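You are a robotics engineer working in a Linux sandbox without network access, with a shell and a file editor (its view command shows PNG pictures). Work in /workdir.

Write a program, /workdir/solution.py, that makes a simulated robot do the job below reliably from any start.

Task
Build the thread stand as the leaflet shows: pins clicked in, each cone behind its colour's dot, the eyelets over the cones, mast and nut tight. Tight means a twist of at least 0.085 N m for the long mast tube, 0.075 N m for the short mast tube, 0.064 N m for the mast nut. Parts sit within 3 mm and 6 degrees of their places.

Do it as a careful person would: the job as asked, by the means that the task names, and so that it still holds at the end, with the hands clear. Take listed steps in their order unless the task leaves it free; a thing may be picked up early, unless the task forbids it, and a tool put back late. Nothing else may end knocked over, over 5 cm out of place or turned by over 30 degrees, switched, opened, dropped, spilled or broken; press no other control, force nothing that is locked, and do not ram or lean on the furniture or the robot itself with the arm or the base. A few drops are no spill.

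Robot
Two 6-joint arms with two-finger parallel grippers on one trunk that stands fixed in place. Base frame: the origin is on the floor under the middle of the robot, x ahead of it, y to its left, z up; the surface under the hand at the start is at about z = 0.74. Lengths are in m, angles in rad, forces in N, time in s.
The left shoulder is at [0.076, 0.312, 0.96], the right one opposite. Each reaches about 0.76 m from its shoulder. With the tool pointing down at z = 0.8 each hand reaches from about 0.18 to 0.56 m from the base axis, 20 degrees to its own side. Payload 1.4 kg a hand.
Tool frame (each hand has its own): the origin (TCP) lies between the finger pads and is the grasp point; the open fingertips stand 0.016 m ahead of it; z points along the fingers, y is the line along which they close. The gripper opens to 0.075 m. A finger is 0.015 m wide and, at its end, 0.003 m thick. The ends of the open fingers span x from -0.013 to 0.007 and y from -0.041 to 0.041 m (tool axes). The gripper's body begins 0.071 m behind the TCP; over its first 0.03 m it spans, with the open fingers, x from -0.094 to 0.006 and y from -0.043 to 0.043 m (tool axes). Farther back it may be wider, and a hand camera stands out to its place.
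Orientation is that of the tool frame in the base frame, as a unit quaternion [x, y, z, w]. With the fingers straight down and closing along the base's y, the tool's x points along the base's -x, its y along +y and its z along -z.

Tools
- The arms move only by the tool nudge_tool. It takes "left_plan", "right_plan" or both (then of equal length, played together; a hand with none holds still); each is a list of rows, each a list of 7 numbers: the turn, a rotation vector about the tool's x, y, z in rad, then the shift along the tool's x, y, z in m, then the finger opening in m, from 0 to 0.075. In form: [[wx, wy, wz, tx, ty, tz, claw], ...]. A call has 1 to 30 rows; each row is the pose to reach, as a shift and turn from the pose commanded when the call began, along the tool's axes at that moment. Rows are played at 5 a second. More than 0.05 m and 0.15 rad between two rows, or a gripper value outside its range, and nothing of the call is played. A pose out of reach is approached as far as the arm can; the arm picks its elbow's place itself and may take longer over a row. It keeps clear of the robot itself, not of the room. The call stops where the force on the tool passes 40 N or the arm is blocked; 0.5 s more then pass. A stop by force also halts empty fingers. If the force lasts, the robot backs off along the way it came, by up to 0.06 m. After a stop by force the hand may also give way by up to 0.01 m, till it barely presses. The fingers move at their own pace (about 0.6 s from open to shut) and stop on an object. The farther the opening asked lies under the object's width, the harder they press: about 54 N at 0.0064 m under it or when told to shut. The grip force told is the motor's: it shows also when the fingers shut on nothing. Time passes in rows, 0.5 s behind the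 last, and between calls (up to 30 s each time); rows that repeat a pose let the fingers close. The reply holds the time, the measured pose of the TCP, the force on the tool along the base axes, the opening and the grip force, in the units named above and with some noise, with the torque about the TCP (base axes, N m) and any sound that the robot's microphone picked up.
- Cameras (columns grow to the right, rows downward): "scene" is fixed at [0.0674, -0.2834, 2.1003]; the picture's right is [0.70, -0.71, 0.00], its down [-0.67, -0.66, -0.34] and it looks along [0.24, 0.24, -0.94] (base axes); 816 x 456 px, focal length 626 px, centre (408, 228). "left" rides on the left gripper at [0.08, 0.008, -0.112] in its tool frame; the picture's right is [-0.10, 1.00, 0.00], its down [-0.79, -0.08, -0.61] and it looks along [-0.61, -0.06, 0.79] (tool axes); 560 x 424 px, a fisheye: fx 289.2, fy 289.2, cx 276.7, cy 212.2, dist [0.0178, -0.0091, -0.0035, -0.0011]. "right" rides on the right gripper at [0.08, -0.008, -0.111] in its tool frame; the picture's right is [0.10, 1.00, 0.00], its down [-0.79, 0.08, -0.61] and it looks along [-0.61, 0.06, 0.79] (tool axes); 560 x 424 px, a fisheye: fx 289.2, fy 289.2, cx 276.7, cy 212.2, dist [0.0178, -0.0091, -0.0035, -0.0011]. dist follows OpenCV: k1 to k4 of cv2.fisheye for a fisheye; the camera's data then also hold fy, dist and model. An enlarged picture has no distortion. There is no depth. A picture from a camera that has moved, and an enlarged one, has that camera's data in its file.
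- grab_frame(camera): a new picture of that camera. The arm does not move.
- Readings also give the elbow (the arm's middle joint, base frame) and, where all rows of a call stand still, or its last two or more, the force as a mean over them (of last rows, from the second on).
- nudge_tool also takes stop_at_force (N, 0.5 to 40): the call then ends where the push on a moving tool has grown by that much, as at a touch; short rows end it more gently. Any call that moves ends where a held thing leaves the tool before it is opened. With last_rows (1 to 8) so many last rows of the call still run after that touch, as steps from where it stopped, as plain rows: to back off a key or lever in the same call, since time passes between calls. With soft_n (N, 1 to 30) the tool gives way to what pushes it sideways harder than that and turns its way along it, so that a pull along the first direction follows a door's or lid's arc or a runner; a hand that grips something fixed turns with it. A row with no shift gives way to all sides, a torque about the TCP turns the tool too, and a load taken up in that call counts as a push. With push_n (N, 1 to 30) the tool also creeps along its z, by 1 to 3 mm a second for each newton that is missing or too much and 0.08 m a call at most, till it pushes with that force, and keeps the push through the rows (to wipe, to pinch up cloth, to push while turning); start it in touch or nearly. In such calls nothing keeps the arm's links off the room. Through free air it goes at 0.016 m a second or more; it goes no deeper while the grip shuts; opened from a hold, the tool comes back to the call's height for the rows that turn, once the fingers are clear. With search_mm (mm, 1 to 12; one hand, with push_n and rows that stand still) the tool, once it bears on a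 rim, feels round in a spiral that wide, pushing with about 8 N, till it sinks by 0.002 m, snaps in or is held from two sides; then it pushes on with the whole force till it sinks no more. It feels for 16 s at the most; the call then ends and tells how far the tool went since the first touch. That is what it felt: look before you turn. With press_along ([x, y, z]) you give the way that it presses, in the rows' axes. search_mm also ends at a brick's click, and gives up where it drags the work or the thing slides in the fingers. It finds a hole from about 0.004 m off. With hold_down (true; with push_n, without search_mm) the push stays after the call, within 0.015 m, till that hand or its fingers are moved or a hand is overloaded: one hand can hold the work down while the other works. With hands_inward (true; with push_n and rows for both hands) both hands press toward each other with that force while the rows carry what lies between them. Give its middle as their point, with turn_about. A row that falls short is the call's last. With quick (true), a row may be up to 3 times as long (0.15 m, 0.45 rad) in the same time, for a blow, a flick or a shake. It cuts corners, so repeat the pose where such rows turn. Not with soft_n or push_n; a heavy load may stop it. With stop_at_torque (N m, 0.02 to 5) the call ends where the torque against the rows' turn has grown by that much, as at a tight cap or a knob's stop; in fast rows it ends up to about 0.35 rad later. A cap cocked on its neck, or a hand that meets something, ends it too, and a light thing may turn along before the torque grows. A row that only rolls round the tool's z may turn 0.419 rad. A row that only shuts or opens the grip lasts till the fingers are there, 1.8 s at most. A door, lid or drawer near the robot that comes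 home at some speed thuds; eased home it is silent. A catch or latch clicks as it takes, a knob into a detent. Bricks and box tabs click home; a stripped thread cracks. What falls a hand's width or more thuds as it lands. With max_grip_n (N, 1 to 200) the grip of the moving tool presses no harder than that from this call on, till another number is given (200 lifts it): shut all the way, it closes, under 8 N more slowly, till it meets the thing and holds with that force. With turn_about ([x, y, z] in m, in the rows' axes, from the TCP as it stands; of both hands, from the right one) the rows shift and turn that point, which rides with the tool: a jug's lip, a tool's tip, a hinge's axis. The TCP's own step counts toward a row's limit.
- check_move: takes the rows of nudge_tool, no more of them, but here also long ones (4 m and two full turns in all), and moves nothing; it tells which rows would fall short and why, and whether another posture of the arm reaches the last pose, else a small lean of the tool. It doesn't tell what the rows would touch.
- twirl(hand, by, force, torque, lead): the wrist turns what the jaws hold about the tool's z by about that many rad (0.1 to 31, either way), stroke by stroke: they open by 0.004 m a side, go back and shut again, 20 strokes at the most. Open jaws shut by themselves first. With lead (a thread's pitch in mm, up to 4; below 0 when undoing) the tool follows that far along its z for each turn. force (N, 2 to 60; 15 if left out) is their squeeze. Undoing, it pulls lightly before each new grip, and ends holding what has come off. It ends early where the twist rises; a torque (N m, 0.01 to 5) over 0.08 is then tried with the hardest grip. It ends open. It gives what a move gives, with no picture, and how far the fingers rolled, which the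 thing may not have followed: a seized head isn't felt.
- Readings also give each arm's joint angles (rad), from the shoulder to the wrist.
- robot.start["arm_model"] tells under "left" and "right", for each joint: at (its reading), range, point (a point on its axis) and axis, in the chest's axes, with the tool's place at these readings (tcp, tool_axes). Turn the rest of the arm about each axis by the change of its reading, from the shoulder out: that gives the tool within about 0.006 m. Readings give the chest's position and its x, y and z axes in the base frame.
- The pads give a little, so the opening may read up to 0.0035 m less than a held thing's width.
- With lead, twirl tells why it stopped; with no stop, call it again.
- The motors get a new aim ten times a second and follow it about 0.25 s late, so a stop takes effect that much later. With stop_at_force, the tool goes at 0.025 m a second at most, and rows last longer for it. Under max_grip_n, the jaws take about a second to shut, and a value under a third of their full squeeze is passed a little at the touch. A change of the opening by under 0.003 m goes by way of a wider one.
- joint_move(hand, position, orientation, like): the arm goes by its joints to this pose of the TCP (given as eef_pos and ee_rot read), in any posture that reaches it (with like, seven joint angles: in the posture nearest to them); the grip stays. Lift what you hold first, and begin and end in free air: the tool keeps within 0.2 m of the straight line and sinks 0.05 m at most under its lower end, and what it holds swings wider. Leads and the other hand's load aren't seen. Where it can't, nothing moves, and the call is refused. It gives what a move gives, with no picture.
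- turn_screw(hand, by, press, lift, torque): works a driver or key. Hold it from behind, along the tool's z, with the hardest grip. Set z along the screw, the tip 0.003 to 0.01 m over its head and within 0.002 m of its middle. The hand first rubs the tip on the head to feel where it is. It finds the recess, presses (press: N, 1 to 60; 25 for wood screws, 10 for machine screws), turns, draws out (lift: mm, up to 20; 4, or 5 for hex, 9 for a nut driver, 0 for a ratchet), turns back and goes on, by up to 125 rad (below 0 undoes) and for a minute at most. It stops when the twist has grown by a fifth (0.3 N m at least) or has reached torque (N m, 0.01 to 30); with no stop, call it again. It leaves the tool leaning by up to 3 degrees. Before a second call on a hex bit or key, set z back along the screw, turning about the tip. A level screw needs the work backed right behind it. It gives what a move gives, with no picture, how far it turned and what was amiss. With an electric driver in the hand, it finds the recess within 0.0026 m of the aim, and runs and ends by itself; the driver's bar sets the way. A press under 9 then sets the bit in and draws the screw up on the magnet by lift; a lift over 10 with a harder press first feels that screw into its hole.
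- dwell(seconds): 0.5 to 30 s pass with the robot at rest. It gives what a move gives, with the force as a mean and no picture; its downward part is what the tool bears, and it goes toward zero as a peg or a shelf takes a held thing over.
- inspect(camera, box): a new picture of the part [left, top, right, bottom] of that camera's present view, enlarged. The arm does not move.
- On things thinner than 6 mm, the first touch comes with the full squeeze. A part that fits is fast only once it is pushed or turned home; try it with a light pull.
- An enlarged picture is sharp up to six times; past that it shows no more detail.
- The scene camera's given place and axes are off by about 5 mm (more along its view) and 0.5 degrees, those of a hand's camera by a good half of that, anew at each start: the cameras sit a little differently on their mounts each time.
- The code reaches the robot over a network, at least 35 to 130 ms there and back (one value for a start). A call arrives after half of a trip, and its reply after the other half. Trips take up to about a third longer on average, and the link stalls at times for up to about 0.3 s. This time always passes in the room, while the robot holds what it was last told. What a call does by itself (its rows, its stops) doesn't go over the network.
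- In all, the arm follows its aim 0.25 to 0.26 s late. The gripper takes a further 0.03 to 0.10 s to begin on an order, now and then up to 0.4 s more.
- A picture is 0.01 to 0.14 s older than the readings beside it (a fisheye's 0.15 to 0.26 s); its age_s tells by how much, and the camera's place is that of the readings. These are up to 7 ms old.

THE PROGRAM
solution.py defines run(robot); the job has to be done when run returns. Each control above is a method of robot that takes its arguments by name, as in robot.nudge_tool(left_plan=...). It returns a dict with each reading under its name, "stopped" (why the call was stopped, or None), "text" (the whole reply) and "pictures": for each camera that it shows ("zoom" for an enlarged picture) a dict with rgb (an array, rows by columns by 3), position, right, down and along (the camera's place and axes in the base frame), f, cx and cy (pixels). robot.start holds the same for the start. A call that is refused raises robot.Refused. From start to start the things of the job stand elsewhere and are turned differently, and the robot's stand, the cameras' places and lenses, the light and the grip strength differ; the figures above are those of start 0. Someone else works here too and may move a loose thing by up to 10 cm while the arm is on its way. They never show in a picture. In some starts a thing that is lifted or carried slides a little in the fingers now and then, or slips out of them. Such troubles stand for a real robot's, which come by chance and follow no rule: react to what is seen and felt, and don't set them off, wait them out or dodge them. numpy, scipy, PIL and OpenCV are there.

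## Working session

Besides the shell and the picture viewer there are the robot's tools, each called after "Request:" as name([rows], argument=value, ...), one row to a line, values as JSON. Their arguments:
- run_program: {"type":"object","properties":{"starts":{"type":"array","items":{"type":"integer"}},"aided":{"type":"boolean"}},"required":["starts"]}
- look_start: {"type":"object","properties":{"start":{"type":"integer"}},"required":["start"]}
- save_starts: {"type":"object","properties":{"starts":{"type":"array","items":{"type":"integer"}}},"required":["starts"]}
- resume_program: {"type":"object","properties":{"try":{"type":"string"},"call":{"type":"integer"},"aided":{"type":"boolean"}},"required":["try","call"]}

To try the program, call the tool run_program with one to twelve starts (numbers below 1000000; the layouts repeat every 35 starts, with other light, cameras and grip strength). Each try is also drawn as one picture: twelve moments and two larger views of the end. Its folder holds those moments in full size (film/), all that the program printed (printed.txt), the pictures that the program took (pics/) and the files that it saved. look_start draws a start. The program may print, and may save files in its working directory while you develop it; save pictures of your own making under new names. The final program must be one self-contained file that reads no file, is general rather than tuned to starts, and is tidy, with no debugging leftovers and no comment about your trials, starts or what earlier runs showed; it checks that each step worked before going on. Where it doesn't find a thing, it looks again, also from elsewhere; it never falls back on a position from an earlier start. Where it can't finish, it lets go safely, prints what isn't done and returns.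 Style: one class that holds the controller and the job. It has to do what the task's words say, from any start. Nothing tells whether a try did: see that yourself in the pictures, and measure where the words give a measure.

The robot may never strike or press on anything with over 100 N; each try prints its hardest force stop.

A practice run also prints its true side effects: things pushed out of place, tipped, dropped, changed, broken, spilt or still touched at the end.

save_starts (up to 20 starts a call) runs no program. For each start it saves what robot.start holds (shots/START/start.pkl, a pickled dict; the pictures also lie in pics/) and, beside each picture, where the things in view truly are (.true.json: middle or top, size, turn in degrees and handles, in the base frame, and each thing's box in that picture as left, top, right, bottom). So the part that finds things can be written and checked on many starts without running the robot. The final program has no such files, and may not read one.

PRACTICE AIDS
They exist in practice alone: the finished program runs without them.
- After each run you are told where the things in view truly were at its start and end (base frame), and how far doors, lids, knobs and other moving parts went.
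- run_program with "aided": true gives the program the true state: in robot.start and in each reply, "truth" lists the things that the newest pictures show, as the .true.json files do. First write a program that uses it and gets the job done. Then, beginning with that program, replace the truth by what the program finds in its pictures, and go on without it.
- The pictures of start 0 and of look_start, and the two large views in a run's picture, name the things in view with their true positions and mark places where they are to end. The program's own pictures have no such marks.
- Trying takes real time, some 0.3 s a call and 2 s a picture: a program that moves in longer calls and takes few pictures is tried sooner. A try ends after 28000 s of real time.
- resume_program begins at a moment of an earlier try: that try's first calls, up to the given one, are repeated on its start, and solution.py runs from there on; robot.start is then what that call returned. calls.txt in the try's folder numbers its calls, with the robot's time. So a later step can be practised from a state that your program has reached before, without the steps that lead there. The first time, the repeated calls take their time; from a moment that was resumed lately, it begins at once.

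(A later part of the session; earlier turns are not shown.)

```bash
cd /workdir; cat build.sh; wc src/*.py dev.py solution.py; cat solution.py; cat dev.py
```

```text
#!/bin/bash
cd /workdir; cat src/[a-z]_*.py > core.py
   218   1203   9357 src/a_geom.py
   111    750   5560 src/b_marks.py
   303   2276  17604 src/c_shapes.py
   371   2864  22889 src/d_finding.py
    84    704   4852 src/e_kit.py
   592   3798  34171 src/m_class.py
   120   1047   8914 src/n_plan.py
   417   2834  25354 src/o_job.py
   104    460   6820 dev.py
     5     12    195 solution.py
  2325  15948 135716 total
import sys; sys.path.insert(0,'/workdir')
from dev import *
def run(robot):
    seed=int(abs(robot.start['left_eef_pos'][0])*1e4)
    session(robot,lambda b:drop_data(b,seed,[0,1,2,3,14,10,15]))
import pickle,time,sys,traceback,copy
import numpy as np
from core import *
import core
np.set_printoptions(precision=4,suppress=True,linewidth=200)
KIND={'cone holder':'holder','overlock cone':'cone','thread guide arm':'arm','spool pin':'pin','long mast tube':'long tube','short mast tube':'short tube','mast nut':'nut'}
def mm(v): return np.round(np.asarray(v)*1000,1)
def slim(v):
    d={k:x for k,x in v.__dict__.items() if k not in('maps','rgb','free','past_hand')}; d['whole']=hasattr(v,'free')
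    return d
def logged(cls):
    class Dev(cls):
        def __init__(s,robot,resume=None):
            s.log=[]; s.shots=[]; s.calls=0; s.truth=[]
            if resume:
                s.__dict__.update(pickle.load(open('/workdir/runs/'+resume+'.pkl','rb'))); s.robot=robot
                if 'left_eef_pos' in robot.start: s.reply=robot.start
                for k,a in s.arms.items():
                    if max(np.divide(apart(a.aim,s.read(k)),(0.008,0.08)))>1: print('resync',k,apart(a.aim,s.read(k))); a.aim=s.read(k)
            else:
                super().__init__(robot); s.start0={k:v for k,v in robot.start.items()}
                lt=[t for t in robot.start.get('truth',[]) if t['name']=='long mast tube']
                s.O=np.array([lt[0]['centre'][0]-0.045,lt[0]['centre'][1]+0.18,0.769]) if lt else None
        def call(s,name,**a):
            r=super().call(name,**a); s.calls+=1; s.log.append((name,a,{k:v for k,v in r.items() if k!='pictures'}))
            if r.get('truth'): s.truth=r['truth']
            if r.get('stopped') and 'torque grew' not in r['stopped']: print('   !! call',s.calls,'t',r.get('t'),r['stopped'][:200])
            for l in r['text'].split('\n'):
                if 'out of reach' in l: print('   !! call',s.calls,l[:220])
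            if r.get('heard'): print('   heard',r['heard'],'call',s.calls)
            return r
        def take(s,side,box=None):
            v=super().take(side,box); v.n=s.calls; v.truth=s.truth
            v.state=copy.deepcopy(dict(parts=s.parts,plate=s.plate,held={k:[i for i,p in enumerate(s.parts) if p is a.held] for k,a in s.arms.items()})); v.reply={k:x for k,x in s.reply.items() if k not in('pictures','text','truth')}
            s.shots.append(slim(v)); return v
        def tr(s,part,frame):
            c=[t for t in s.truth if KIND.get(t['name'])==part.kind]
            if not c or s.O is None: return ''
            m=carry(frame,SHAPES[part.kind].middle); t=min(c,key=lambda t:np.linalg.norm(np.array(t['centre'])-s.O-m))
            return 'TRUE %s tilt %d yaw %d'%(mm(np.array(t['centre'])-s.O-m),t['tilt'],t['yaw'])
        PEEK=False
        def peek(s,side,part):
            if s.PEEK:
                F=s.frame_of(part); s.sight(side,part,F,[F[:3,3]-0.012*UP]); print('   peek',s.calls,mm(carry(F,SHAPES[part.kind].middle)),s.tr(part,F))
        def cheat_stock(s):
            views=[]
            for side in SIDES: s.park(OTHER[side]); views+=s.calibrate(side)
            s.find_trunk(); views=s.survey(table_cells(0.04),views,times=2,learn=True); edge=find_leaflet(views)
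            if edge is not None: s.leaflet=carry(edge,LEAFLET/1000)
            import fake
            s.T=s.start0['truth']; roots={k:a.root for k,a in s.arms.items()}; lf=s.leaflet
            s.T=max([s.start0['truth']]+[v['truth'] for v in s.shots],key=len); fake.stock(s,0,0); s.leaflet=lf
            for k,a in s.arms.items(): a.root=roots[k]
        def stocked(s):
            print('STOCK t',s.reply['t'],'cpu',round(time.process_time()),'leaflet',mm(s.leaflet[:2,:2]).tolist())
            for p in s.parts[1:]: print('   ',p.kind,p.colour or '',mm(p.frame[:3,3]),p.frame[:3,2].round(2),s.tr(p,p.frame))
            s.checkpoint('e0')
        def checkpoint(s,name):
            for a in s.arms.values(): a.masks.clear()
            pickle.dump({k:v for k,v in s.__dict__.items() if k not in('robot','log','shots')},open(name+'.pkl','wb')); print('CHECKPOINT',name,'call',s.calls,'t',s.reply['t'],'cpu',round(time.process_time()))
        def dump(s):
            pickle.dump(dict(base=s.base,start=s.start0,log=s.log,views=s.shots,parts=s.parts,arms={k:{a:b for a,b in v.__dict__.items() if a not in('lens','masks')} for k,v in s.arms.items()}),open('log.pkl','wb'))
    return Dev
def session(robot,fn,resume=None):
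    b=logged(ThreadStandBuilder)(robot,resume)
    f=open('out.txt','w',buffering=1); sys.stdout=f
    try: fn(b)
    except Exception: traceback.print_exc(file=f)
    finally: b.dump(); f.close(); sys.stdout=sys.__stdout__

def toss(b,side,way,k):
    "plays a way with the fingers opening from row k on"
    arm=b.arms[side]; rows=[]
    for ends in itertools.pairwise([arm.aim,*b.commands(side,way)]):
        (distance, angle), swing = apart(*ends), np.ptp(backward(arm.links, np.array(ends))[0][:, :4], axis=0).max()
        count = max(1, int(np.ceil(max(distance / 0.049, angle / 0.147, min(swing, 1) / 0.2))))
        rows.extend(between(*ends, np.arange(1, count + 1) / count))
    rows=rows[:18]; k=min(k,len(rows)-1); plan=b.rows(side,rows,0.0); plan[k:,6]=HANDLING[arm.held.kind].opening+0.01
    b.call('nudge_tool',**{side+'_plan':plan.tolist()}); arm.aim=b.read(side); arm.opening=plan[-1,6]; return len(rows),k
def drop_data(b,seed,kinds):
    b.cheat_stock(); rnd=np.random.default_rng(seed); dropped=[]
    for e in [ERRANDS[k] for k in kinds]:
        try:
            plan=b.plan([p for p in b.parts if (p.kind,p.colour)==(e.kind,e.colour) and p.frame is not None],e); side,part=plan.side,plan.part
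            b.find_again=lambda *a:None
            if not b.pick_up(plan): continue
            g=b.spun_grasps(part); ef=b.seat_efforts(side,part,e,g[None])[0][0]; goal=shifted(e.seat,(e.depth+HOVER)*UP)@g[ef.argmin()]
            way=b.way_to(side,goal,0.02) or [shifted(b.aim(side),0.05*UP)]
            r=toss(b,side,way,int(rnd.integers(0,9))); print('drop',e.name,r); b.arms[side].held=None; part.frame=None; dropped.append(part)
            b.park(side,OPEN)
        except RuntimeError as x: print('fail',x)
    b.searching=True; print('SURVEY from view',len(b.shots)); views=b.survey(table_cells(0.04),times=4); print('SURVEY to view',len(b.shots))
    T={}
    for v in views:
        for t in v.truth:
            if t['name'] in KIND: T[(t['name'],tuple(np.round(t['centre'],2)))]=t
    for t in T.values():
        c=np.array(t['centre'])-b.O; k=KIND[t['name']]
        if all(np.linalg.norm(carry(F,sh.middle)-c)>0.012 for sh,F in b.known()):
            print('LOST',k,mm(c),t['tilt'],t['yaw'],'view',len(b.shots)); eyes=[]; sides=SIDES
            if c[2]<-0.1: continue
            for _ in range(3):
                side=b.look_at(sides,c+circle(4,0.03),(),eyes)
                if side: sides=[side]; eyes.append(b.take(side).pose[:3,3]); b.zoom(side,c+circle(8,0.065))
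```

```bash
cd /workdir; cat src/o_job.py
```

```text
    # ------------------------------------------------------------ taking up and putting down

    def holds(self, side):
        return not self.slipped and self.gap(side) > 0.4 * HANDLING[self.arms[side].held.kind].width

    def sight(self, side, part, frame, more=()):
        """An enlarged picture of a part in a pose, with what may hide it there."""
        return self.zoom(side, [*carry(frame, SHAPES[part.kind].cloud), *more], 25), self.screens(side, [part])

    def pick_up(self, plan):
        """Takes up a part as planned, after a last look at it. True if the hand then holds it."""
        part, side, arm = plan.part, plan.side, self.arms[plan.side]
        handling, shape, frame = HANDLING[part.kind], SHAPES[part.kind], plan.tool @ inverse(plan.grasp)
        self.park(OTHER[side])
        if not self.travel(side, plan.tool @ pose(-STAND_OFF * UP), handling.opening):
            arm.barred.append(plan.tool)
            return False
        usual = np.array(slides(0.0025, 0.0025, 0.001) + sways(part, frame, 0.03))
        fit = fit_either(shape, frame, [self.sight(side, part, frame)], usual, usual * [1.5, 1.5, 3, 1.7, 1.7, 1.7])
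        print('  pick', side, 'at', mm(frame[:3, 3]), 'axis', frame[:3, 2].round(2), 'fit', mm(fit.frame[:3, 3] - frame[:3, 3]), round(fit.share, 2), round(fit.seen))  #DBG
        hold = plan.grasp[2, 3] * UP
        confirmed = part.doubted is not None and np.abs((frame - part.doubted)[:3, 2:] * [1, 30]).max() < 0.18
        if fit.share > 0.3:
            frame = fit.frame if part.kind == 'arm' or lies(frame) else shifted(frame, carry(fit.frame, hold) - carry(frame, hold))
        elif fit.seen > 10 and not confirmed:
            part.doubted = frame
            self.find_again(part, frame[:3, 3])
            return False
        part.doubted, tool = None, frame @ plan.grasp
        if self.close_in(side, tool, STAND_OFF):
            self.play(side, [self.aim(side)] * 3, 0.0, max_grip_n=handling.squeeze)
        print('  shut', mm(self.gap(side)), self.reply[side + '_finger_force'], mm(self.tool(side)[:3, 3] - tool[:3, 3]), 'trim', mm(arm.trim), self.tr(part, frame))  #DBG
        if not 0.4 * handling.width < self.gap(side) < handling.width + 0.007:
            arm.barred.append(plan.tool)
            self.draw_back(side, handling.opening)
            self.find_again(part, frame[:3, 3])
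            return False
        part.frame, part.grip, arm.held, self.slipped = frame, inverse(self.tool(side)) @ frame, part, False
        part.grip[1, 3] -= carry(part.grip, hold)[1]
        self.lift(side)
        return True

    def lift(self, side):
        """Lifts the held part until it is clear: straight up, or slanting away where it stands close under the robot's trunk."""
        part = self.arms[side].held
        under = outside(self.trunk(side), carry(part.frame, SHAPES[part.kind].cloud) + LIFT * UP).min() < 0.012
        tools = shifted(self.aim(side), np.outer([0.003, 0.01, 0.02, *np.arange(LIFT, 0.12, 0.015)], [0.6 * under, 0, 1]))
        clear = self.clearance(side, tools[3:], self.gap(side), self.surroundings(side), part) > 0.006
        self.play(side, tools[:4 + np.argmax(clear & (self.joints_for(side, tools[3:])[1] > 0.02))])

    def draw_back(self, side, opening):
        """Eases off, opens the fingers and draws them back."""
        tool = self.tool(side)
        self.play(side, [tool])
        self.play(side, [tool] * 3 + list(tool @ pose(np.outer([-0.1, -0.3, -0.6, -1, -1], STAND_OFF * UP))), opening)

    def let_go(self, side):
        part = self.arms[side].held
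        part.frame, self.arms[side].held = self.frame_of(part), None
        self.draw_back(side, HANDLING[part.kind].opening)

    def spun_grasps(self, part):
        """The grasps that the present grip on a part amounts to, as the part may be turned any way about its axis."""
        return pose(turn=about(2, np.arange(0, 1 if part.kind == 'arm' else 360, 5) * DEG)) @ inverse(part.grip)

    def set_down(self, side, frames):
        """Puts the held part down in the first of some resting poses that it can be brought to."""
        part = self.arms[side].held
        self.park(OTHER[side])
        for frame in frames:
            tools = frame @ self.spun_grasps(part)
            efforts = self.efforts(side, part, tools[None], LIFT)[0]
            tool = tools[efforts.argmin()]
            if efforts.min() < np.inf and self.travel(side, shifted(tool, LIFT * UP)) and self.holds(side):
                depth = REST_DEPTH * (frame is part.home)
                self.come_down(side, tool @ part.grip, depth, (0.025, 0.016, 0.01, 0.006))
                spot = self.enter(side, tool @ part.grip, depth, PECKS) if depth else tool @ part.grip
                if spot is not None:
                    for height in (0.003, 0, -0.003):
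                        self.feed(side, spot, height, 0)
                    self.let_go(side)
            if self.arms[side].held is None or not self.holds(side):
                return
        raise RuntimeError('there is no place to put down the %s' % part.kind)

    # ------------------------------------------------------------ bringing a part to its seat

    def stacked_at(self, seat):
        """The seated parts on a seat's axis."""
        return [part for part in self.parts if part.seat is not None and np.allclose(part.seat[:2, 3], seat[:2, 3])]

    def guide_of(self, errand):
        """The seated part that another one goes onto; None for a hole."""
        return next((part for part in self.stacked_at(errand.seat) if part.kind == errand.guide), None)

    def find_guide(self, view, errand):
        """Where the top of a part's guide is due, and by how much a view shows it elsewhere (None if it does not show)."""
        guide, due = self.guide_of(errand), carry(self.plate, errand.seat[:3, 3] * [1, 1, 0])
        if guide is None:
            marks = carry(self.plate, MARKS)
            free = ~blocked(self.screens(view.side), view.pose[:3, 3], marks + 0.001 * UP, 0.002).any(axis=1)
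            hits, pixels = measure_marks(view, [k for k in np.argsort(np.linalg.norm(marks - due, axis=1))[:4] if free[k]])
            print('   marks', view.side, list(map(int, hits)), mm(on_level(view, pixels, marks[hits, 2:]) - marks[hits]).tolist() if hits else '')  #DBG
            return due, on_level(view, pixels[0], marks[hits[0], 2]) - marks[hits[0]] if hits else None
        shape, frame = SHAPES[guide.kind], self.frame_of(guide)
        fit = fit_shape(shape, frame, [(view, self.screens(view.side, [guide]))],
                        slides(0.0025, 0.0025, 0.001) + sways(guide, frame, 0.015))
        due = carry(frame, shape.height * UP)
        print('   guide', view.side, guide.kind, mm(carry(fit.frame, shape.height * UP) - due), round(fit.share, 2), round(fit.seen))  #DBG
        return due, carry(fit.frame, shape.height * UP) - due if fit.share > 0.33 else None

    def look_down(self, side, errand):
        """A sight of the held part together with the mouth of its guide, and that mouth's place."""
        part, guide = self.arms[side].held or self.arms[OTHER[side]].held, self.guide_of(errand)
        mouth = carry(self.plate, errand.seat[:3, 3] + errand.depth * UP)
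        top = mouth if guide is None else carry(self.frame_of(guide), SHAPES[guide.kind].height * UP)
        more = [top - 0.03 * UP] if guide else [*(top + circle(4, 0.012)), top - [0.045, 0, 0]]
        return self.sight(side, part, self.frame_of(part), more), top

    def line_up(self, side, errand):
        """Measures with both cameras how the held part stands to its guide, and corrects the grip by it.
        Gives how far off its model this arm finds the guide."""
        part, other = self.arms[side].held, OTHER[side]
        shape, frame, tool = SHAPES[part.kind], self.frame_of(part), self.tool(side)
        own, top = self.look_down(side, errand)
        due, offset = self.find_guide(own[0], errand)
        sights, offset = ([], np.zeros(3)) if offset is None else ([own], offset)
        eyes, points = [view.pose[:3, 3] for view, _ in sights], np.array([top, frame[:3, 3] - 0.005 * UP])
        while len(sights) < 2 and len(eyes) < 3 and self.look_at([other], points, [part, *self.stacked_at(errand.seat)], eyes, (15, 25, 35, 50)):
            view, screens = self.look_down(other, errand)[0]
            eyes.append(view.pose[:3, 3])
            seen = self.find_guide(view, errand)[1]
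            if seen is not None:
                sights.append((redirected(view, due + seen, due + offset), screens))
        self.park(other)
        if len(sights) < 2 and not any(sight is own for sight in sights):
            sights.append(own)
        usual = slides(0.002, 0.002, 0.002) + sways(part, frame, 0.03)
        pivot = np.r_[np.cross(tool[:3, 1], carry(frame, shape.middle) - tool[:3, 3]), tool[:3, 1]]
        slid = usual + [0.2 * pivot] + [[*0.006 * tool[:3, k], 0, 0, 0] for k in (0, 2)]
        fit = fit_either(shape, frame, sights, usual, slid)
        print('   held', len(sights), *[(mm(f.frame[:3, 3] - frame[:3, 3]).tolist(), (f.frame[:2, 2] / DEG).round(1).tolist(), round(float(f.share), 2), round(f.seen)) for f in (fit,)], self.tr(part, fit.frame))  #DBG
        if fit.share > 0.3:
            part.grip = inverse(tool) @ fit.frame
        return offset

    def hover(self, side, errand):
        """Brings the held part over its guide. Gives its seat, turned as suits the hand, and how far above it to let go."""
        part = self.arms[side].held
        for _ in range(4):
            grasps = self.spun_grasps(part)
            efforts, early = (row[0] for row in self.seat_efforts(side, part, errand, grasps[None]))
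            k, before = efforts.argmin(), part.grip
            seat = self.plate @ errand.seat @ grasps[k] @ part.grip
            print('  hover', round(efforts[k], 2), early[k], 'heading', round(np.degrees(np.arctan2(*(seat @ inverse(before))[[0, 1], 1] * [-1, 1]))))  #DBG
            if efforts[k] == np.inf or not self.travel(side, shifted(seat, (errand.depth + HOVER) * UP) @ inverse(part.grip)) or not self.holds(side):
                break
            self.come_down(side, seat, errand.depth, (HOVER, HOVER - 0.002, HOVER - 0.004))
            seat = shifted(seat, self.line_up(side, errand))
            if apart(before, part.grip)[0] < 0.007 and np.linalg.norm(before[:3, 2] - part.grip[:3, 2]) < 4 * DEG:
                return seat, early[k]
        return None, None

    def feed(self, side, seat, height, gains):
        """Brings the held part to a height over a pose, and gives the height that it has got to."""
        arm = self.arms[side]
        self.steer(side, shifted(seat, height * UP) @ inverse(arm.held.grip), np.array(gains))
        print('   feed', mm(height), mm(self.frame_of(arm.held)[:3, 3] - seat[:3, 3]), (self.frame_of(arm.held)[:2, 2] / DEG).round(1), self.reply[side + '_force'], mm(arm.trim))  #DBG
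        return (self.frame_of(arm.held) - seat)[2, 3]

    def come_down(self, side, seat, depth, heights):
        """Lowers the held part through free air, ever more nearly over the mouth of its seat."""
        for height in heights:
            self.feed(side, seat, depth + height, (0.6, 0.6, 0.5))

    def enter(self, side, seat, depth, pecks):
        """Sets the held part down on one spot after another until it sinks into the mouth of its seat.
        Gives the seat as shifted to that spot, or None."""
        arm = self.arms[side]
        for spot in shifted(seat, pecks):
            for height in (0.005, 0.003):
                self.feed(side, spot, depth + height, (0.6, 0.6, 0))
            in_air, height, reached = arm.trim, 0.001, 0.001
            while height > min(reached, 0.001) - 0.0058 and reached > -0.0025:
                reached = self.feed(side, spot, depth + height, (0.5, 0.5, 0) if height > -0.002 else 0) - depth
                height -= 0.002
            if not self.holds(side):
                break
            if reached <= -0.0025:
                return spot
            print('   PECK')  #DBG
            self.peek(side, arm.held)  #DBG
            arm.trim = in_air
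            self.feed(side, spot, depth + 0.008, 0)
        return None

    def bear_down(self, side, tools, force):
        """Takes the tool through poses while the foot of the held part pushes down with a force."""
        arm = self.arms[side]
        angles = [pushing(arm, q, arm.held.grip[:3, 3], force) for q in self.joints_for(side, np.array(tools))[0]]
        self.play(side, true_frames(arm, np.array(angles), arm.fit)[0])

    def wiggle(self, side, tool, radius):
        """Takes the held part round a circle and twists it to and fro, as far as there is room, to free it where it binds."""
        part, phase = self.arms[side].held, np.arange(12) * np.pi / 5.5
        foot, around = (tool @ part.grip)[:3, 3], self.surroundings(side)
        for twist in np.array([0] if HANDLING[part.kind].thread else [3] if part.kind == 'arm' else [12, 8, 4]) * DEG:
            ends = swung(self.tool(side), foot, np.array([0, -twist, twist]))
            clear = self.clearance(side, ends, self.gap(side), around)
            if clear.min() > min(0.005, clear[0] - 0.001) and self.joints_for(side, ends)[1].min() > 0.01:
                break
        print('   WIGGLE')  #DBG
        self.bear_down(side, [tool, *shifted(swung(tool, foot, twist * np.sin(2 * phase)), radius * about(2, phase)[:, :, 0]), tool], 2)

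    def slide_home(self, side, seat, depth, end):
        """Lowers the held part along its guide to a height over its seat. True if it got there."""
        arm, trim = self.arms[side], self.arms[side].trim
        for height in (*np.arange(depth - 0.012, end, -0.008), end - 0.002):
            for radius in (0.002, 0.003, 0.004, None):
                reached = self.feed(side, seat, height, (0.2, 0.2, 0))
                if reached < max(height + 0.004, end + 0.002):
                    break
                arm.trim = trim
                if radius is None or not self.holds(side):
                    return False
                self.wiggle(side, shifted(seat, (reached - 0.001) * UP) @ inverse(arm.held.grip), radius)
        arm.trim = trim
        return self.holds(side)

    def press_home(self, side, seat, depth):
        """Presses the held pin into its hole, harder and harder. True if it clicked."""
        part, clicks, height, force = self.arms[side].held, self.clicks, depth - 0.005, 2
        while force < 13 and height > -0.006 and self.clicks == clicks:
            self.bear_down(side, [shifted(seat, height * UP) @ inverse(part.grip)] * 2, force)
            reached = (self.frame_of(part) - seat)[2, 3]
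            print('   press', mm(height), force, mm(self.frame_of(part)[:3, 3] - seat[:3, 3]), (self.frame_of(part)[:2, 2] / DEG).round(1), self.reply[side + '_force'])  #DBG
            height, force = min(height, reached - 0.001), force + (1 if reached < height else 2.5)
        self.feed(side, seat, height, 0)
        return self.clicks > clicks

    def lower(self, side, errand, seat, end, pecks):
        """Brings the held part from over its guide down to a height over its seat. True if it got there."""
        self.come_down(side, seat, errand.depth, (0.013, 0.01, 0.007))
        if errand.guide is None:
            due, offset = self.find_guide(self.look_down(side, errand)[0][0], errand)
            print('   second look', None if offset is None else mm(due + offset - seat[:3, 3])[:2])  #DBG
            seat = seat if offset is None else shifted(seat, (due + offset - seat[:3, 3]) * [1, 1, 0])
        seat = self.enter(side, seat, errand.depth, pecks)
        if seat is None:
            return False
        return self.press_home(side, seat, errand.depth) if errand.kind == 'pin' else self.slide_home(side, seat, errand.depth, end)

    def mount(self, side, errand):
        """Puts the held part on its seat and lets go. Where it will not go on, it stays in the hand."""
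        part = self.arms[side].held
        thread = HANDLING[part.kind].thread
        for count in (7, 7, 19, 19):
            seat, early = self.hover(side, errand)
            if seat is None:
                return
            if self.lower(side, errand, seat, thread.run if thread else early, PECKS[:count]):
                if thread:
                    self.play(side, swung(self.aim(side), seat[:3, 3], -np.arange(1, 7) * 0.13), stop_at_torque=0.2)
                self.let_go(side)
                part.seat = errand.seat
                return
            if not self.holds(side):
                return
            rise = (seat - self.frame_of(part))[2, 3] + errand.depth + HOVER
            self.play(side, shifted(self.tool(side), np.outer(np.linspace(0, rise, 6), UP)))

    def seen_at(self, side, part, frame):
        """Looks whether a part is in a pose, if need be from more sides. Gives where it is; None if it is not about there."""
        shape, sights, best = SHAPES[part.kind], [], Record(share=0.3, frame=None)
        moves = slides(0.002, 0.002, 0.003) + sways(part, frame, 0.02)
        for attempt in range(3):
            if attempt:
                side = self.look_at(SIDES, carry(frame, shape.middle[None]), self.stacked_at(part.seat), [view.pose[:3, 3] for view, _ in sights], (15, 25, 35, 50))
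            if side:
                sights.append(self.sight(side, part, frame))
                fit = fit_views(shape, frame, sights, moves)
                best = fit if fit.share > min(best.share, 0.4) else best
                print('  seen', side, mm(fit.frame[:3, 3] - frame[:3, 3]), (spin_of(fit.frame[:3, :3] @ frame[:3, :3].T) / DEG).round(1), round(fit.share, 2), round(fit.seen), self.tr(part, frame))  #DBG
            if best.share > 0.38 and not self.amiss(part, best.frame, frame):
                break
        return best.frame

    def amiss(self, part, frame, due):
        """Whether a part that is seen in a pose has not gone all the way down, or is turned from where it belongs."""
        turn = abs(spin_of(frame[:3, :3] @ due[:3, :3].T)[2]) if part.kind == 'arm' else 0
        return frame[2, 3] - due[2, 3] > (0.0035 if HANDLING[part.kind].thread else 0.006) or turn > 2 * DEG

    # ------------------------------------------------------------ tightening

    def stroke(self, side, tools, opening):
        """Turns what the fingers pinch through some poses, lets go there and comes back. The fingers slip once it is tight.
        Gives the twist that they last bore: the torque before they open, less the joints' friction that is left after."""
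        self.play(side, tools[1:], pace=0.08)
        twist = self.reply[side + '_wrist_torque'][2]
        print('   stroke', len(tools), mm(self.gap(side)), self.reply[side + '_finger_force'], twist, self.reply[side + '_force'], mm(self.tool(side)[:3, 3] - tools[-1][:3, 3]), mm(self.arms[side].trim), end=' ')  #DBG
        self.play(side, [self.aim(side)] * 2, opening)
        twist -= self.reply[side + '_wrist_torque'][2]
        print('twist %.2f' % twist, [(t['name'][:6], t['yaw']) for t in self.truth if t['centre'][2] > 0.82 and 'cone' not in t['name']])  #DBG
        self.play(side, tools[::-1], pace=0.13)
        self.make_up(side, tools[0], 0.4)
        return twist

    def tighten(self, part):
        """Turns a threaded part, stroke by stroke, until the fingers have twice slipped at well over the twist that is asked."""
        handling, plan = HANDLING[part.kind], self.plan_strokes(part)
        thread, side, seat, sights = handling.thread, plan.side, self.frame_of(part), []
        loose = shifted(seat, thread.run * UP)
        self.park(OTHER[side])
        for grasp in plan.grasps[[-1, 0]]:
            if not self.travel(side, pose(seat[:3, 3]) @ grasp @ pose(-0.035 * UP), handling.opening):
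                raise RuntimeError('the %s cannot be reached for turning' % part.kind)
            self.play(side, [self.aim(side)] * 2)
            sights.append(self.sight(side, part, loose))
        fit = fit_shape(SHAPES[part.kind], loose, sights, slides(0.0025, 0.0025, 0.001) + sways(part, loose, 0.015))
        axis = carry(fit.frame if fit.share > 0.35 else seat, handling.hold[0] * UP)[:2]
        tools = shifted(pose([*axis, seat[2, 3]]) @ plan.grasps, np.outer(np.linspace(0.0005, -0.0005, len(plan.grasps)), UP))
        print('  tighten', side, len(tools), mm(fit.frame[:3, 3] - loose[:3, 3]), round(fit.share, 2), self.tr(part, seat))  #DBG
        turns, twists, steady = 0.0, [], self.close_in(side, tools[0], 0.035)
        while steady and sum(twist > TIGHT for twist in twists[-4:]) < 2:
            self.play(side, [tools[0]] * 2, 0.0, max_grip_n=thread.squeeze * (1.4 if turns > thread.turns + 0.8 else 1))
            steady = turns < 1.6 * thread.turns + 1 and abs(self.gap(side) - handling.width) < 0.005
            if steady:
                sweep = tools[:max(6, int(2 * np.pi * (thread.turns - turns) / STROKE_STEP) * (max(twists[-2:], default=0) < TIGHT))]
                twists.append(self.stroke(side, sweep, handling.opening))
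                turns += (len(sweep) - 1) * STROKE_STEP / (2 * np.pi)
        self.draw_back(side, handling.opening)
        if not steady or turns > 0.8 * thread.turns:
            return steady
        frame = self.seen_at(side, part, seat)
        return frame is not None and not self.amiss(part, frame, seat)

    def locate_plate(self):
        """Measures anew where the plate stands, since turning the mast may shift it a little."""
        eyes = []
        for _ in range(3):
            side = self.look_at(SIDES, MARKS[:4], (), eyes, (45, 55, 65))
            if side:
                view = self.take(side)
                eyes.append(view.pose[:3, 3])
                hits, pixels = match_marks(view)
                hits, pixels = (hits, pixels) if hits else measure_marks(view, range(4))
                if len(hits) >= 3:
                    seen, due = on_level(view, pixels, 0), MARKS[hits]
                    turn = about(2, np.angle(np.vdot(*((points - points.mean(axis=0))[:, :2] @ [1, 1j] for points in (due, seen)))))
                    self.plate = pose(seen.mean(axis=0) - turn @ due.mean(axis=0), turn)
                    print('  plate', side, len(hits), mm(self.plate[:3, 3]), np.degrees(spin_of(turn)[2]).round(2))  #DBG
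                    return

    # ------------------------------------------------------------ the job

    def fit_part(self, errand):
        """Does one step of the leaflet, and sees to it that it worked."""
        thread = HANDLING[errand.kind].thread
        for _ in range(16):
            self.keep_watch()
            plan = self.plan([part for part in self.parts if (part.kind, part.colour) == (errand.kind, errand.colour) and part.seat is None], errand)
            part, side, arm = plan.part, plan.side, self.arms[plan.side]
            print(errand.name, 't', self.reply['t'], 'call', self.calls, side, 'lean', round(np.degrees(np.arccos(-plan.grasp[2, 2]))), round(plan.effort, 1), [mm(f[:3, 3]) for f in plan.stages[:1]], 'ROUGH' * plan.rough)  #DBG
            if not self.pick_up(plan):
                continue
            if self.holds(side) and not plan.stages:
                self.mount(side, errand)
            if arm.held and self.holds(side):
                self.set_down(side, itertools.chain(plan.stages, self.resting_places(part)))
            if arm.held or plan.rough:
                place, arm.held = self.frame_of(part)[:3, 3], None
                self.find_again(part, place)
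            if part.seat is None:
                continue
            if part.kind == 'pin':
                return
            due = shifted(self.frame_of(part), (thread.run if thread else 0) * UP)
            frame = self.seen_at(side, part, due)
            if frame is None:
                self.find_again(part, due[:3, 3])
            elif self.amiss(part, frame, due):
                part.frame, part.seat = frame, None
            elif not thread or self.tighten(part) or self.tighten(part):
                if thread:
                    self.locate_plate()
                return
            else:
                raise RuntimeError('the %s does not draw tight' % errand.name)
        raise RuntimeError('the %s does not go to its seat' % errand.name)

    def withdraw(self):
        """Puts down whatever is still held, and takes both hands clear."""
        for side, arm in self.arms.items():
            try:
                if arm.held and self.holds(side):
                    self.set_down(side, self.resting_places(arm.held))
                self.park(side)
            except (RuntimeError, self.robot.Refused) as trouble:
                print('While withdrawing: %s.' % trouble)

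    def build(self):
        left_to_do = list(ERRANDS)
        try:
            self.take_stock()
            self.stocked()  #DBG
            while left_to_do:
                self.fit_part(left_to_do[0])
                left_to_do.pop(0)
                self.checkpoint('e%d' % (len(ERRANDS) - len(left_to_do)))  #DBG
        except (RuntimeError, self.robot.Refused) as trouble:
            print('Stopped: %s. Not done: %s.' % (trouble, ', '.join(errand.name for errand in left_to_do)))
        self.withdraw()


def run(robot):
    ThreadStandBuilder(robot).build()
```

```bash
cd /workdir; cat src/e_kit.py src/n_plan.py
```

```text
# ---------------------------------------------------------------- the kit

KIT = [('cone', colour) for colour in COLOURS] + [(kind, None) for kind in 4 * ['holder'] + ['nut', 'arm', 'long tube', 'short tube'] + 4 * ['pin']]
HOVER, STAND_OFF, LIFT, REST_DEPTH = 0.02, 0.05, 0.035, 0.014
PECKS = np.vstack([np.zeros(3), circle(6, 0.0018), circle(12, 0.0035)])
SURE, LIKELY, FAINT = 0.6, 0.5, 0.3
TIGHT, STROKE_STEP = 0.13, 7.5 * DEG
LEANS = (-60, -45, -25, 0, 15, 30, 38, 45, 52, 60, 67, 75, 90, 112, 135)


def grasps_of(holds, leans, headings=range(0, 360, 10)):
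    """Tool poses in a part's frame: a row for each hold and lean, a column for each heading."""
    rows = np.array([(height / 1000, ahead / 1000, lean * DEG) for height, ahead in holds for lean in leans])
    return pose(rows[:, None, :1] * UP, leaning(np.array(headings) * DEG, rows[:, 2:])) @ pose(-rows[:, None, 1:2] * UP)


def handling(holds, width, opening, squeeze, stands=False, early=(0,), rests=(), headings=range(0, 360, 10), leans=LEANS, thread=None):
    """How a kind of part is handled; lengths in mm, forces in N.
    holds: the heights where it may be pinched, each with how far ahead of the pads' middle; width: what the fingers then span.
    stands: whether it may be stood on the table. early: how far above its seat it may be let go.
    rests: where blocks stand under it on the board."""
    costs = np.array([[0.6 * rank + abs(lean * DEG - 0.75)] for rank in range(len(holds)) for lean in leans])
    return Record(grasps=grasps_of(holds, leans, headings), costs=costs, hold=np.array(holds[0]) / 1000, width=width / 1000,
                  opening=opening / 1000, squeeze=squeeze, stands=stands, early=np.array(early) / 1000, rests=np.array(rests) / 1000, thread=thread)


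def thread(run, turns, squeeze):
    """run: how far (mm) a part is drawn in by its thread, in about so many turns. The squeeze (N) limits the twist
    that it is given; the mast is made tighter than the nut, lest the nut turn it."""
    return Record(run=run / 1000, turns=turns, squeeze=squeeze)


HANDLING = {
    'cone': handling([(78, 0)], 39, 58, 30, stands=True),
    'holder': handling([(21, 4), (25, 9)], 33, 54, 30, stands=True, early=(0, 15, 30)),
    'nut': handling([(14, 8), (10, 12)], 24, 40, 25, stands=True, thread=thread(6, 6.3, 24)),
    'arm': handling([(11, 8)], 18, 36, 40, rests=[(0, -70), (0, 70)], headings=(77, 83, 90, 97, 103, 257, 263, 270, 277, 283),
                    leans=(0, 15, 30, 38, 45, 49, 52, 54)),
    'pin': handling([(80, 0), (84, 12)], 8, 30, 200, rests=[(0, 0)]),
    'long tube': handling([(100, 0), (90, 10)], 17, 40, 200, rests=[(0, 0)], thread=thread(4, 3, 46)),
    'short tube': handling([(68, 0), (64, 10)], 14, 36, 200, rests=[(0, 0)], thread=thread(4, 3, 50)),
}
PINCHES = grasps_of([(0, 5), (0, 9)], range(-133, 134, 4))


def errand(kind, place, depth, guide, colour=None):
    """A step of the leaflet: a part goes to a place, depth (mm) below the mouth where it meets its guide (None: a hole)."""
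    return Record(kind=kind, colour=colour, seat=pose(place), depth=depth / 1000, guide=guide, name=' '.join(filter(None, (colour, kind))))


ERRANDS = ([errand('long tube', STUD, 14, 'stud'), errand('short tube', STUD + 0.115 * UP, 12, 'long tube')]
           + [errand('pin', hole - 0.011 * UP, 11, None) for hole in HOLES[::-1]]
           + [errand('holder', hole + 0.003 * UP, 83, 'pin') for hole in HOLES[::-1]]
           + [errand('cone', hole, 86, 'holder', colour) for hole, colour in zip(HOLES[::-1], COLOURS[::-1])]
           + [errand('arm', STUD + 0.195 * UP, 24, 'short tube'), errand('nut', STUD + 0.209 * UP, 10, 'short tube')])


def lies(frame):
    return abs(frame[2, 2]) < 0.5


def sways(part, frame, size):
    """The ways in which a part may be turned from a pose, as far as they show."""
    return tilts(size, size, 2 * size * (part.kind == 'arm' or lies(frame)))


def fit_closely(part, guesses, sights):
    """The best fit of a part's outline from some guesses at its pose. A nut looks much the same either way up, so both are tried."""
    shape = SHAPES[part.kind]

    def fit(guess):
        return fit_views(shape, guess, sights, slides(0.0025, 0.0025, 0.002) + sways(part, guess, 0.02 if abs(guess[2, 2]) > 0.99 else 0.05))

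    best = max(map(fit, guesses), key=lambda one: one.share + 0.02 * one.frame[2, 2])
    other = fit(upended(shape, best.frame)) if part.kind == 'nut' else best
    return max(best, other, key=lambda one: one.share + 0.02 * one.frame[2, 2])


def levelled(frame):
    """A round part's frame turned about its own axis until its y is level."""
    across = unit(np.cross(UP, frame[:3, 2])) if abs(frame[2, 2]) < 0.99 else unit(np.cross(frame[:3, 2], [1, 0, 0]))
    return pose(frame[:3, 3], np.stack([np.cross(across, frame[:3, 2]), across, frame[:3, 2]], axis=1))

    # ------------------------------------------------------------ choosing grips

    def efforts(self, side, part, tools, rise, twist=None):
        """How tight it gets, at the joints' limits, near other things and for the camera's view past the trunk, to come to
        tool poses along the fingers or from above, and to twist there about a point. Infinite where it cannot be done,
        or where the same row holds a better pose."""
        paths = [tools, tools @ pose(-STAND_OFF * UP), shifted(tools, rise * UP), tools @ pose(-STAND_OFF / 2 * UP), shifted(tools, rise / 2 * UP)]
        paths = np.stack(paths + [swung(tools, twist, -angle) for angle in (0.4, 0.8) if twist is not None], axis=-3)
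        room, askew = self.joints_for(side, paths)[1].min(axis=-1), np.abs(tools[..., 2, 1])
        across = np.logaddexp(0, 10 * (0.05 - SIGN[side] * carry(tools, -0.2 * UP)[..., 1]))
        sight = np.outer(np.linspace(0.2, 0.8, 9), self.arms[side].eye[:3, 3] - STAND_OFF * UP)
        hidden = 0.02 / outside(self.trunk(side)[:1], carry(tools, sight)).min(axis=-1).clip(0.004, 0.02) - 1
        least = np.where((room > 0.03) & (askew < 0.35), 0.05 / np.clip(room, 0.03, 0.5) + askew + 0.3 * across + hidden, np.inf)
        for barred in self.arms[side].barred:
            least[np.abs((tools - barred) * [1, 1, 1, 12]).max(axis=(-2, -1)) < 0.2] = np.inf
        around, efforts = self.surroundings(side, [part], alone=True), np.full(room.shape, np.inf)
        rows, gap = np.arange(len(least)), HANDLING[part.kind].opening
        for best in np.argsort(least, axis=1).T:
            worth = least[rows, best] + 0.6 < (np.inf if part.kind == 'arm' else efforts.min(axis=1))
            row, column, clear = rows[worth], best[worth], np.full(worth.sum(), 0.02)
            for step in range(paths.shape[2]):
                if (clear > 0.003).any():
                    live = clear > 0.003
                    clear[live] = np.minimum(clear[live], self.clearance(side, paths[row[live], column[live], step], gap, around))
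            efforts[row, column] = np.where(clear > 0.003, least[row, column] + 0.008 / clear.clip(0.003), np.inf)
        return efforts

    def seat_efforts(self, side, part, errand, grasps):
        """The efforts of bringing a part to its seat with each of some grasps, and how far above the seat to let go."""
        handling, seat = HANDLING[part.kind], self.plate @ errand.seat
        efforts = np.array([40 * early + self.efforts(side, part, shifted(seat, early * UP) @ grasps, errand.depth + HOVER - early,
                                                      seat[:3, 3] if handling.thread else None) for early in handling.early])
        return efforts.min(axis=0), handling.early[efforts.argmin(axis=0)]

    def pick_efforts(self, part, frame):
        """For each hand and each grasp: the tool's pose and the effort of taking a part up from a pose, or of putting it there."""
        tools = (frame if part.kind == 'arm' else levelled(frame)) @ HANDLING[part.kind].grasps
        return tools, np.array([self.efforts(side, part, tools, LIFT) for side in SIDES])

    def best_pick(self, part, picks, then):
        """The hand and the grasp that best serve both to take a part up and for what follows."""
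        (tools, efforts), handling = picks, HANDLING[part.kind]
        total = efforts + (then if part.kind == 'arm' else then.min(axis=-1, keepdims=True)) + handling.costs
        hand, *k = np.unravel_index(total.argmin(), total.shape)
        return Record(part=part, side=SIDES[hand], tool=tools[tuple(k)], grasp=handling.grasps[tuple(k)], effort=total.min(), stages=[], rough=False)

    def resting_places(self, part, axes=None):
        """Poses in which a part can be put down: in its own rest, or on free, level ground (there with given axes, if any)."""
        shape, cells = SHAPES[part.kind], table_cells(0.015)
        if part.home is not None:
            yield part.home
        things = np.vstack([carry(frame, other.cloud) for other, frame in self.known([part])] + self.fixtures)
        room = np.minimum(cdist(cells[:, :2], things[:, :2]).min(axis=1), np.minimum(cells[:, 0] + 0.19, 0.1 - cells[:, 0]))
        room = np.minimum(room, outside(self.trunk('left'), cells + 0.05 * UP) - 0.06)
        votes = (np.minimum(room, 0.07) - 0.08 * np.abs(cells[:, 1])) * (room > 0.025)
        lying = list(circle(8, np.cos(shape.taper)) - np.sin(shape.taper) * UP) if part.kind != 'arm' else []
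        for axis, k in itertools.product(axes or [UP] * HANDLING[part.kind].stands + lying, peaks(cells, votes, 0.07, 0, 7)):
            frame = resting(shape, cells[k], axis)
            if cdist(carry(frame, shape.cloud)[:, :2], things[:, :2]).min() > 0.012:
                yield frame

    def plan_regrip(self, part, picks, seating):
        """How to take a part up and where to put it down, so that it can then be gripped for its seat."""
        best = Record(effort=np.inf)
        for count, stage in enumerate(self.resting_places(part) if picks[1].min() < np.inf else ()):
            staging = self.pick_efforts(part, stage)
            plan = self.best_pick(part, picks, staging[1])
            plan.effort += self.best_pick(part, staging, seating).effort
            if plan.effort < best.effort:
                best, plan.stages = plan, [stage]
            if best.effort < 4 + 0.3 * count:
                break
        return best

    def plan_fetch(self, part, seating):
        """How to pinch a stubby part just to get it out into the open: round its middle, or where it lies, squarely by its foot."""
        frame, middle = part.frame, SHAPES[part.kind].middle
        tools = (levelled(frame) @ pose(middle / 2) if lies(frame) else pose(carry(frame, middle))) @ PINCHES
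        efforts = np.array([self.efforts(side, part, tools, LIFT) for side in SIDES]) + 0.5 * (1 + tools[..., 2, 2]) * lies(frame)
        hand, *k = np.unravel_index(efforts.argmin(), efforts.shape)
        stages = [stage for stage in self.resting_places(part, None if lies(frame) else [frame[:3, 2]]) if lies(stage) == lies(frame)]
        stages.sort(key=lambda stage: self.best_pick(part, self.pick_efforts(part, stage), seating).effort)
        return Record(part=part, side=SIDES[hand], tool=tools[tuple(k)], grasp=inverse(frame) @ tools[tuple(k)],
                      effort=efforts.min(), stages=stages, rough=True)

    def plan(self, parts, errand):
        """Which of some like parts to take and how; where no grasp serves for both ends, also where to put it down between."""
        seating = np.array([self.seat_efforts(side, parts[0], errand, HANDLING[errand.kind].grasps)[0] for side in SIDES])
        picks = [self.pick_efforts(part, part.frame) for part in parts]
        plans = [self.best_pick(part, pick, seating) for part, pick in zip(parts, picks)]
        for part, pick in zip(parts, picks):
            if min(plan.effort for plan in plans) == np.inf:
                plans.append(self.plan_regrip(part, pick, seating))
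            if min(plan.effort for plan in plans) == np.inf and errand.kind in ('holder', 'nut'):
                plans.append(self.plan_fetch(part, seating))
        best = min(plans, key=lambda plan: plan.effort)
        if best.effort == np.inf:
            raise RuntimeError('no grip reaches the %s and its seat' % errand.name)
        return best

    def plan_strokes(self, part):
        """The hand, and its poses about a threaded part's axis, for the longest strokes that there is room for."""
        handling, headings, best = HANDLING[part.kind], np.arange(24, -25, -1) * STROKE_STEP, Record(merit=0)
        height, ahead = handling.hold
        for side, lean in itertools.product(SIDES, np.array([45, 35, 25, 52]) * DEG):
            around = self.surroundings(side, [part], alone=True)
            grasps = pose((height + 0.0005) * UP, leaning(headings, lean)) @ pose(-ahead * UP)
            tools = pose(self.frame_of(part)[:3, 3]) @ np.array([grasps, grasps @ pose(-0.035 * UP)])
            q, room = self.joints_for(side, tools)
            room = np.minimum(room.clip(max=0.15), 14 * self.clearance(side, tools.reshape(-1, 4, 4), handling.opening, around).reshape(2, -1))
            swings = np.abs(np.diff(q[0, :, :4], axis=0)).max(axis=1).clip(0.13)
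            for first, last in itertools.combinations(np.flatnonzero(room.min(axis=0) > 0.04), 2):
                least, ends = room[0, first:last + 1].min(), headings[[first, last]]
                merit = 1 + np.ptp(ends) + 5 * (least - swings[first:last].max()) - 0.6 * abs(lean - 45 * DEG) - 0.1 * SIGN[side] * ends.sum()
                if least > 0.04 and 5 < last - first < 18 and merit > best.merit:
                    best = Record(merit=merit, side=side, grasps=grasps[first:last + 1])
        if not best.merit:
            raise RuntimeError('there is no room to turn the %s' % part.kind)
        return best
```

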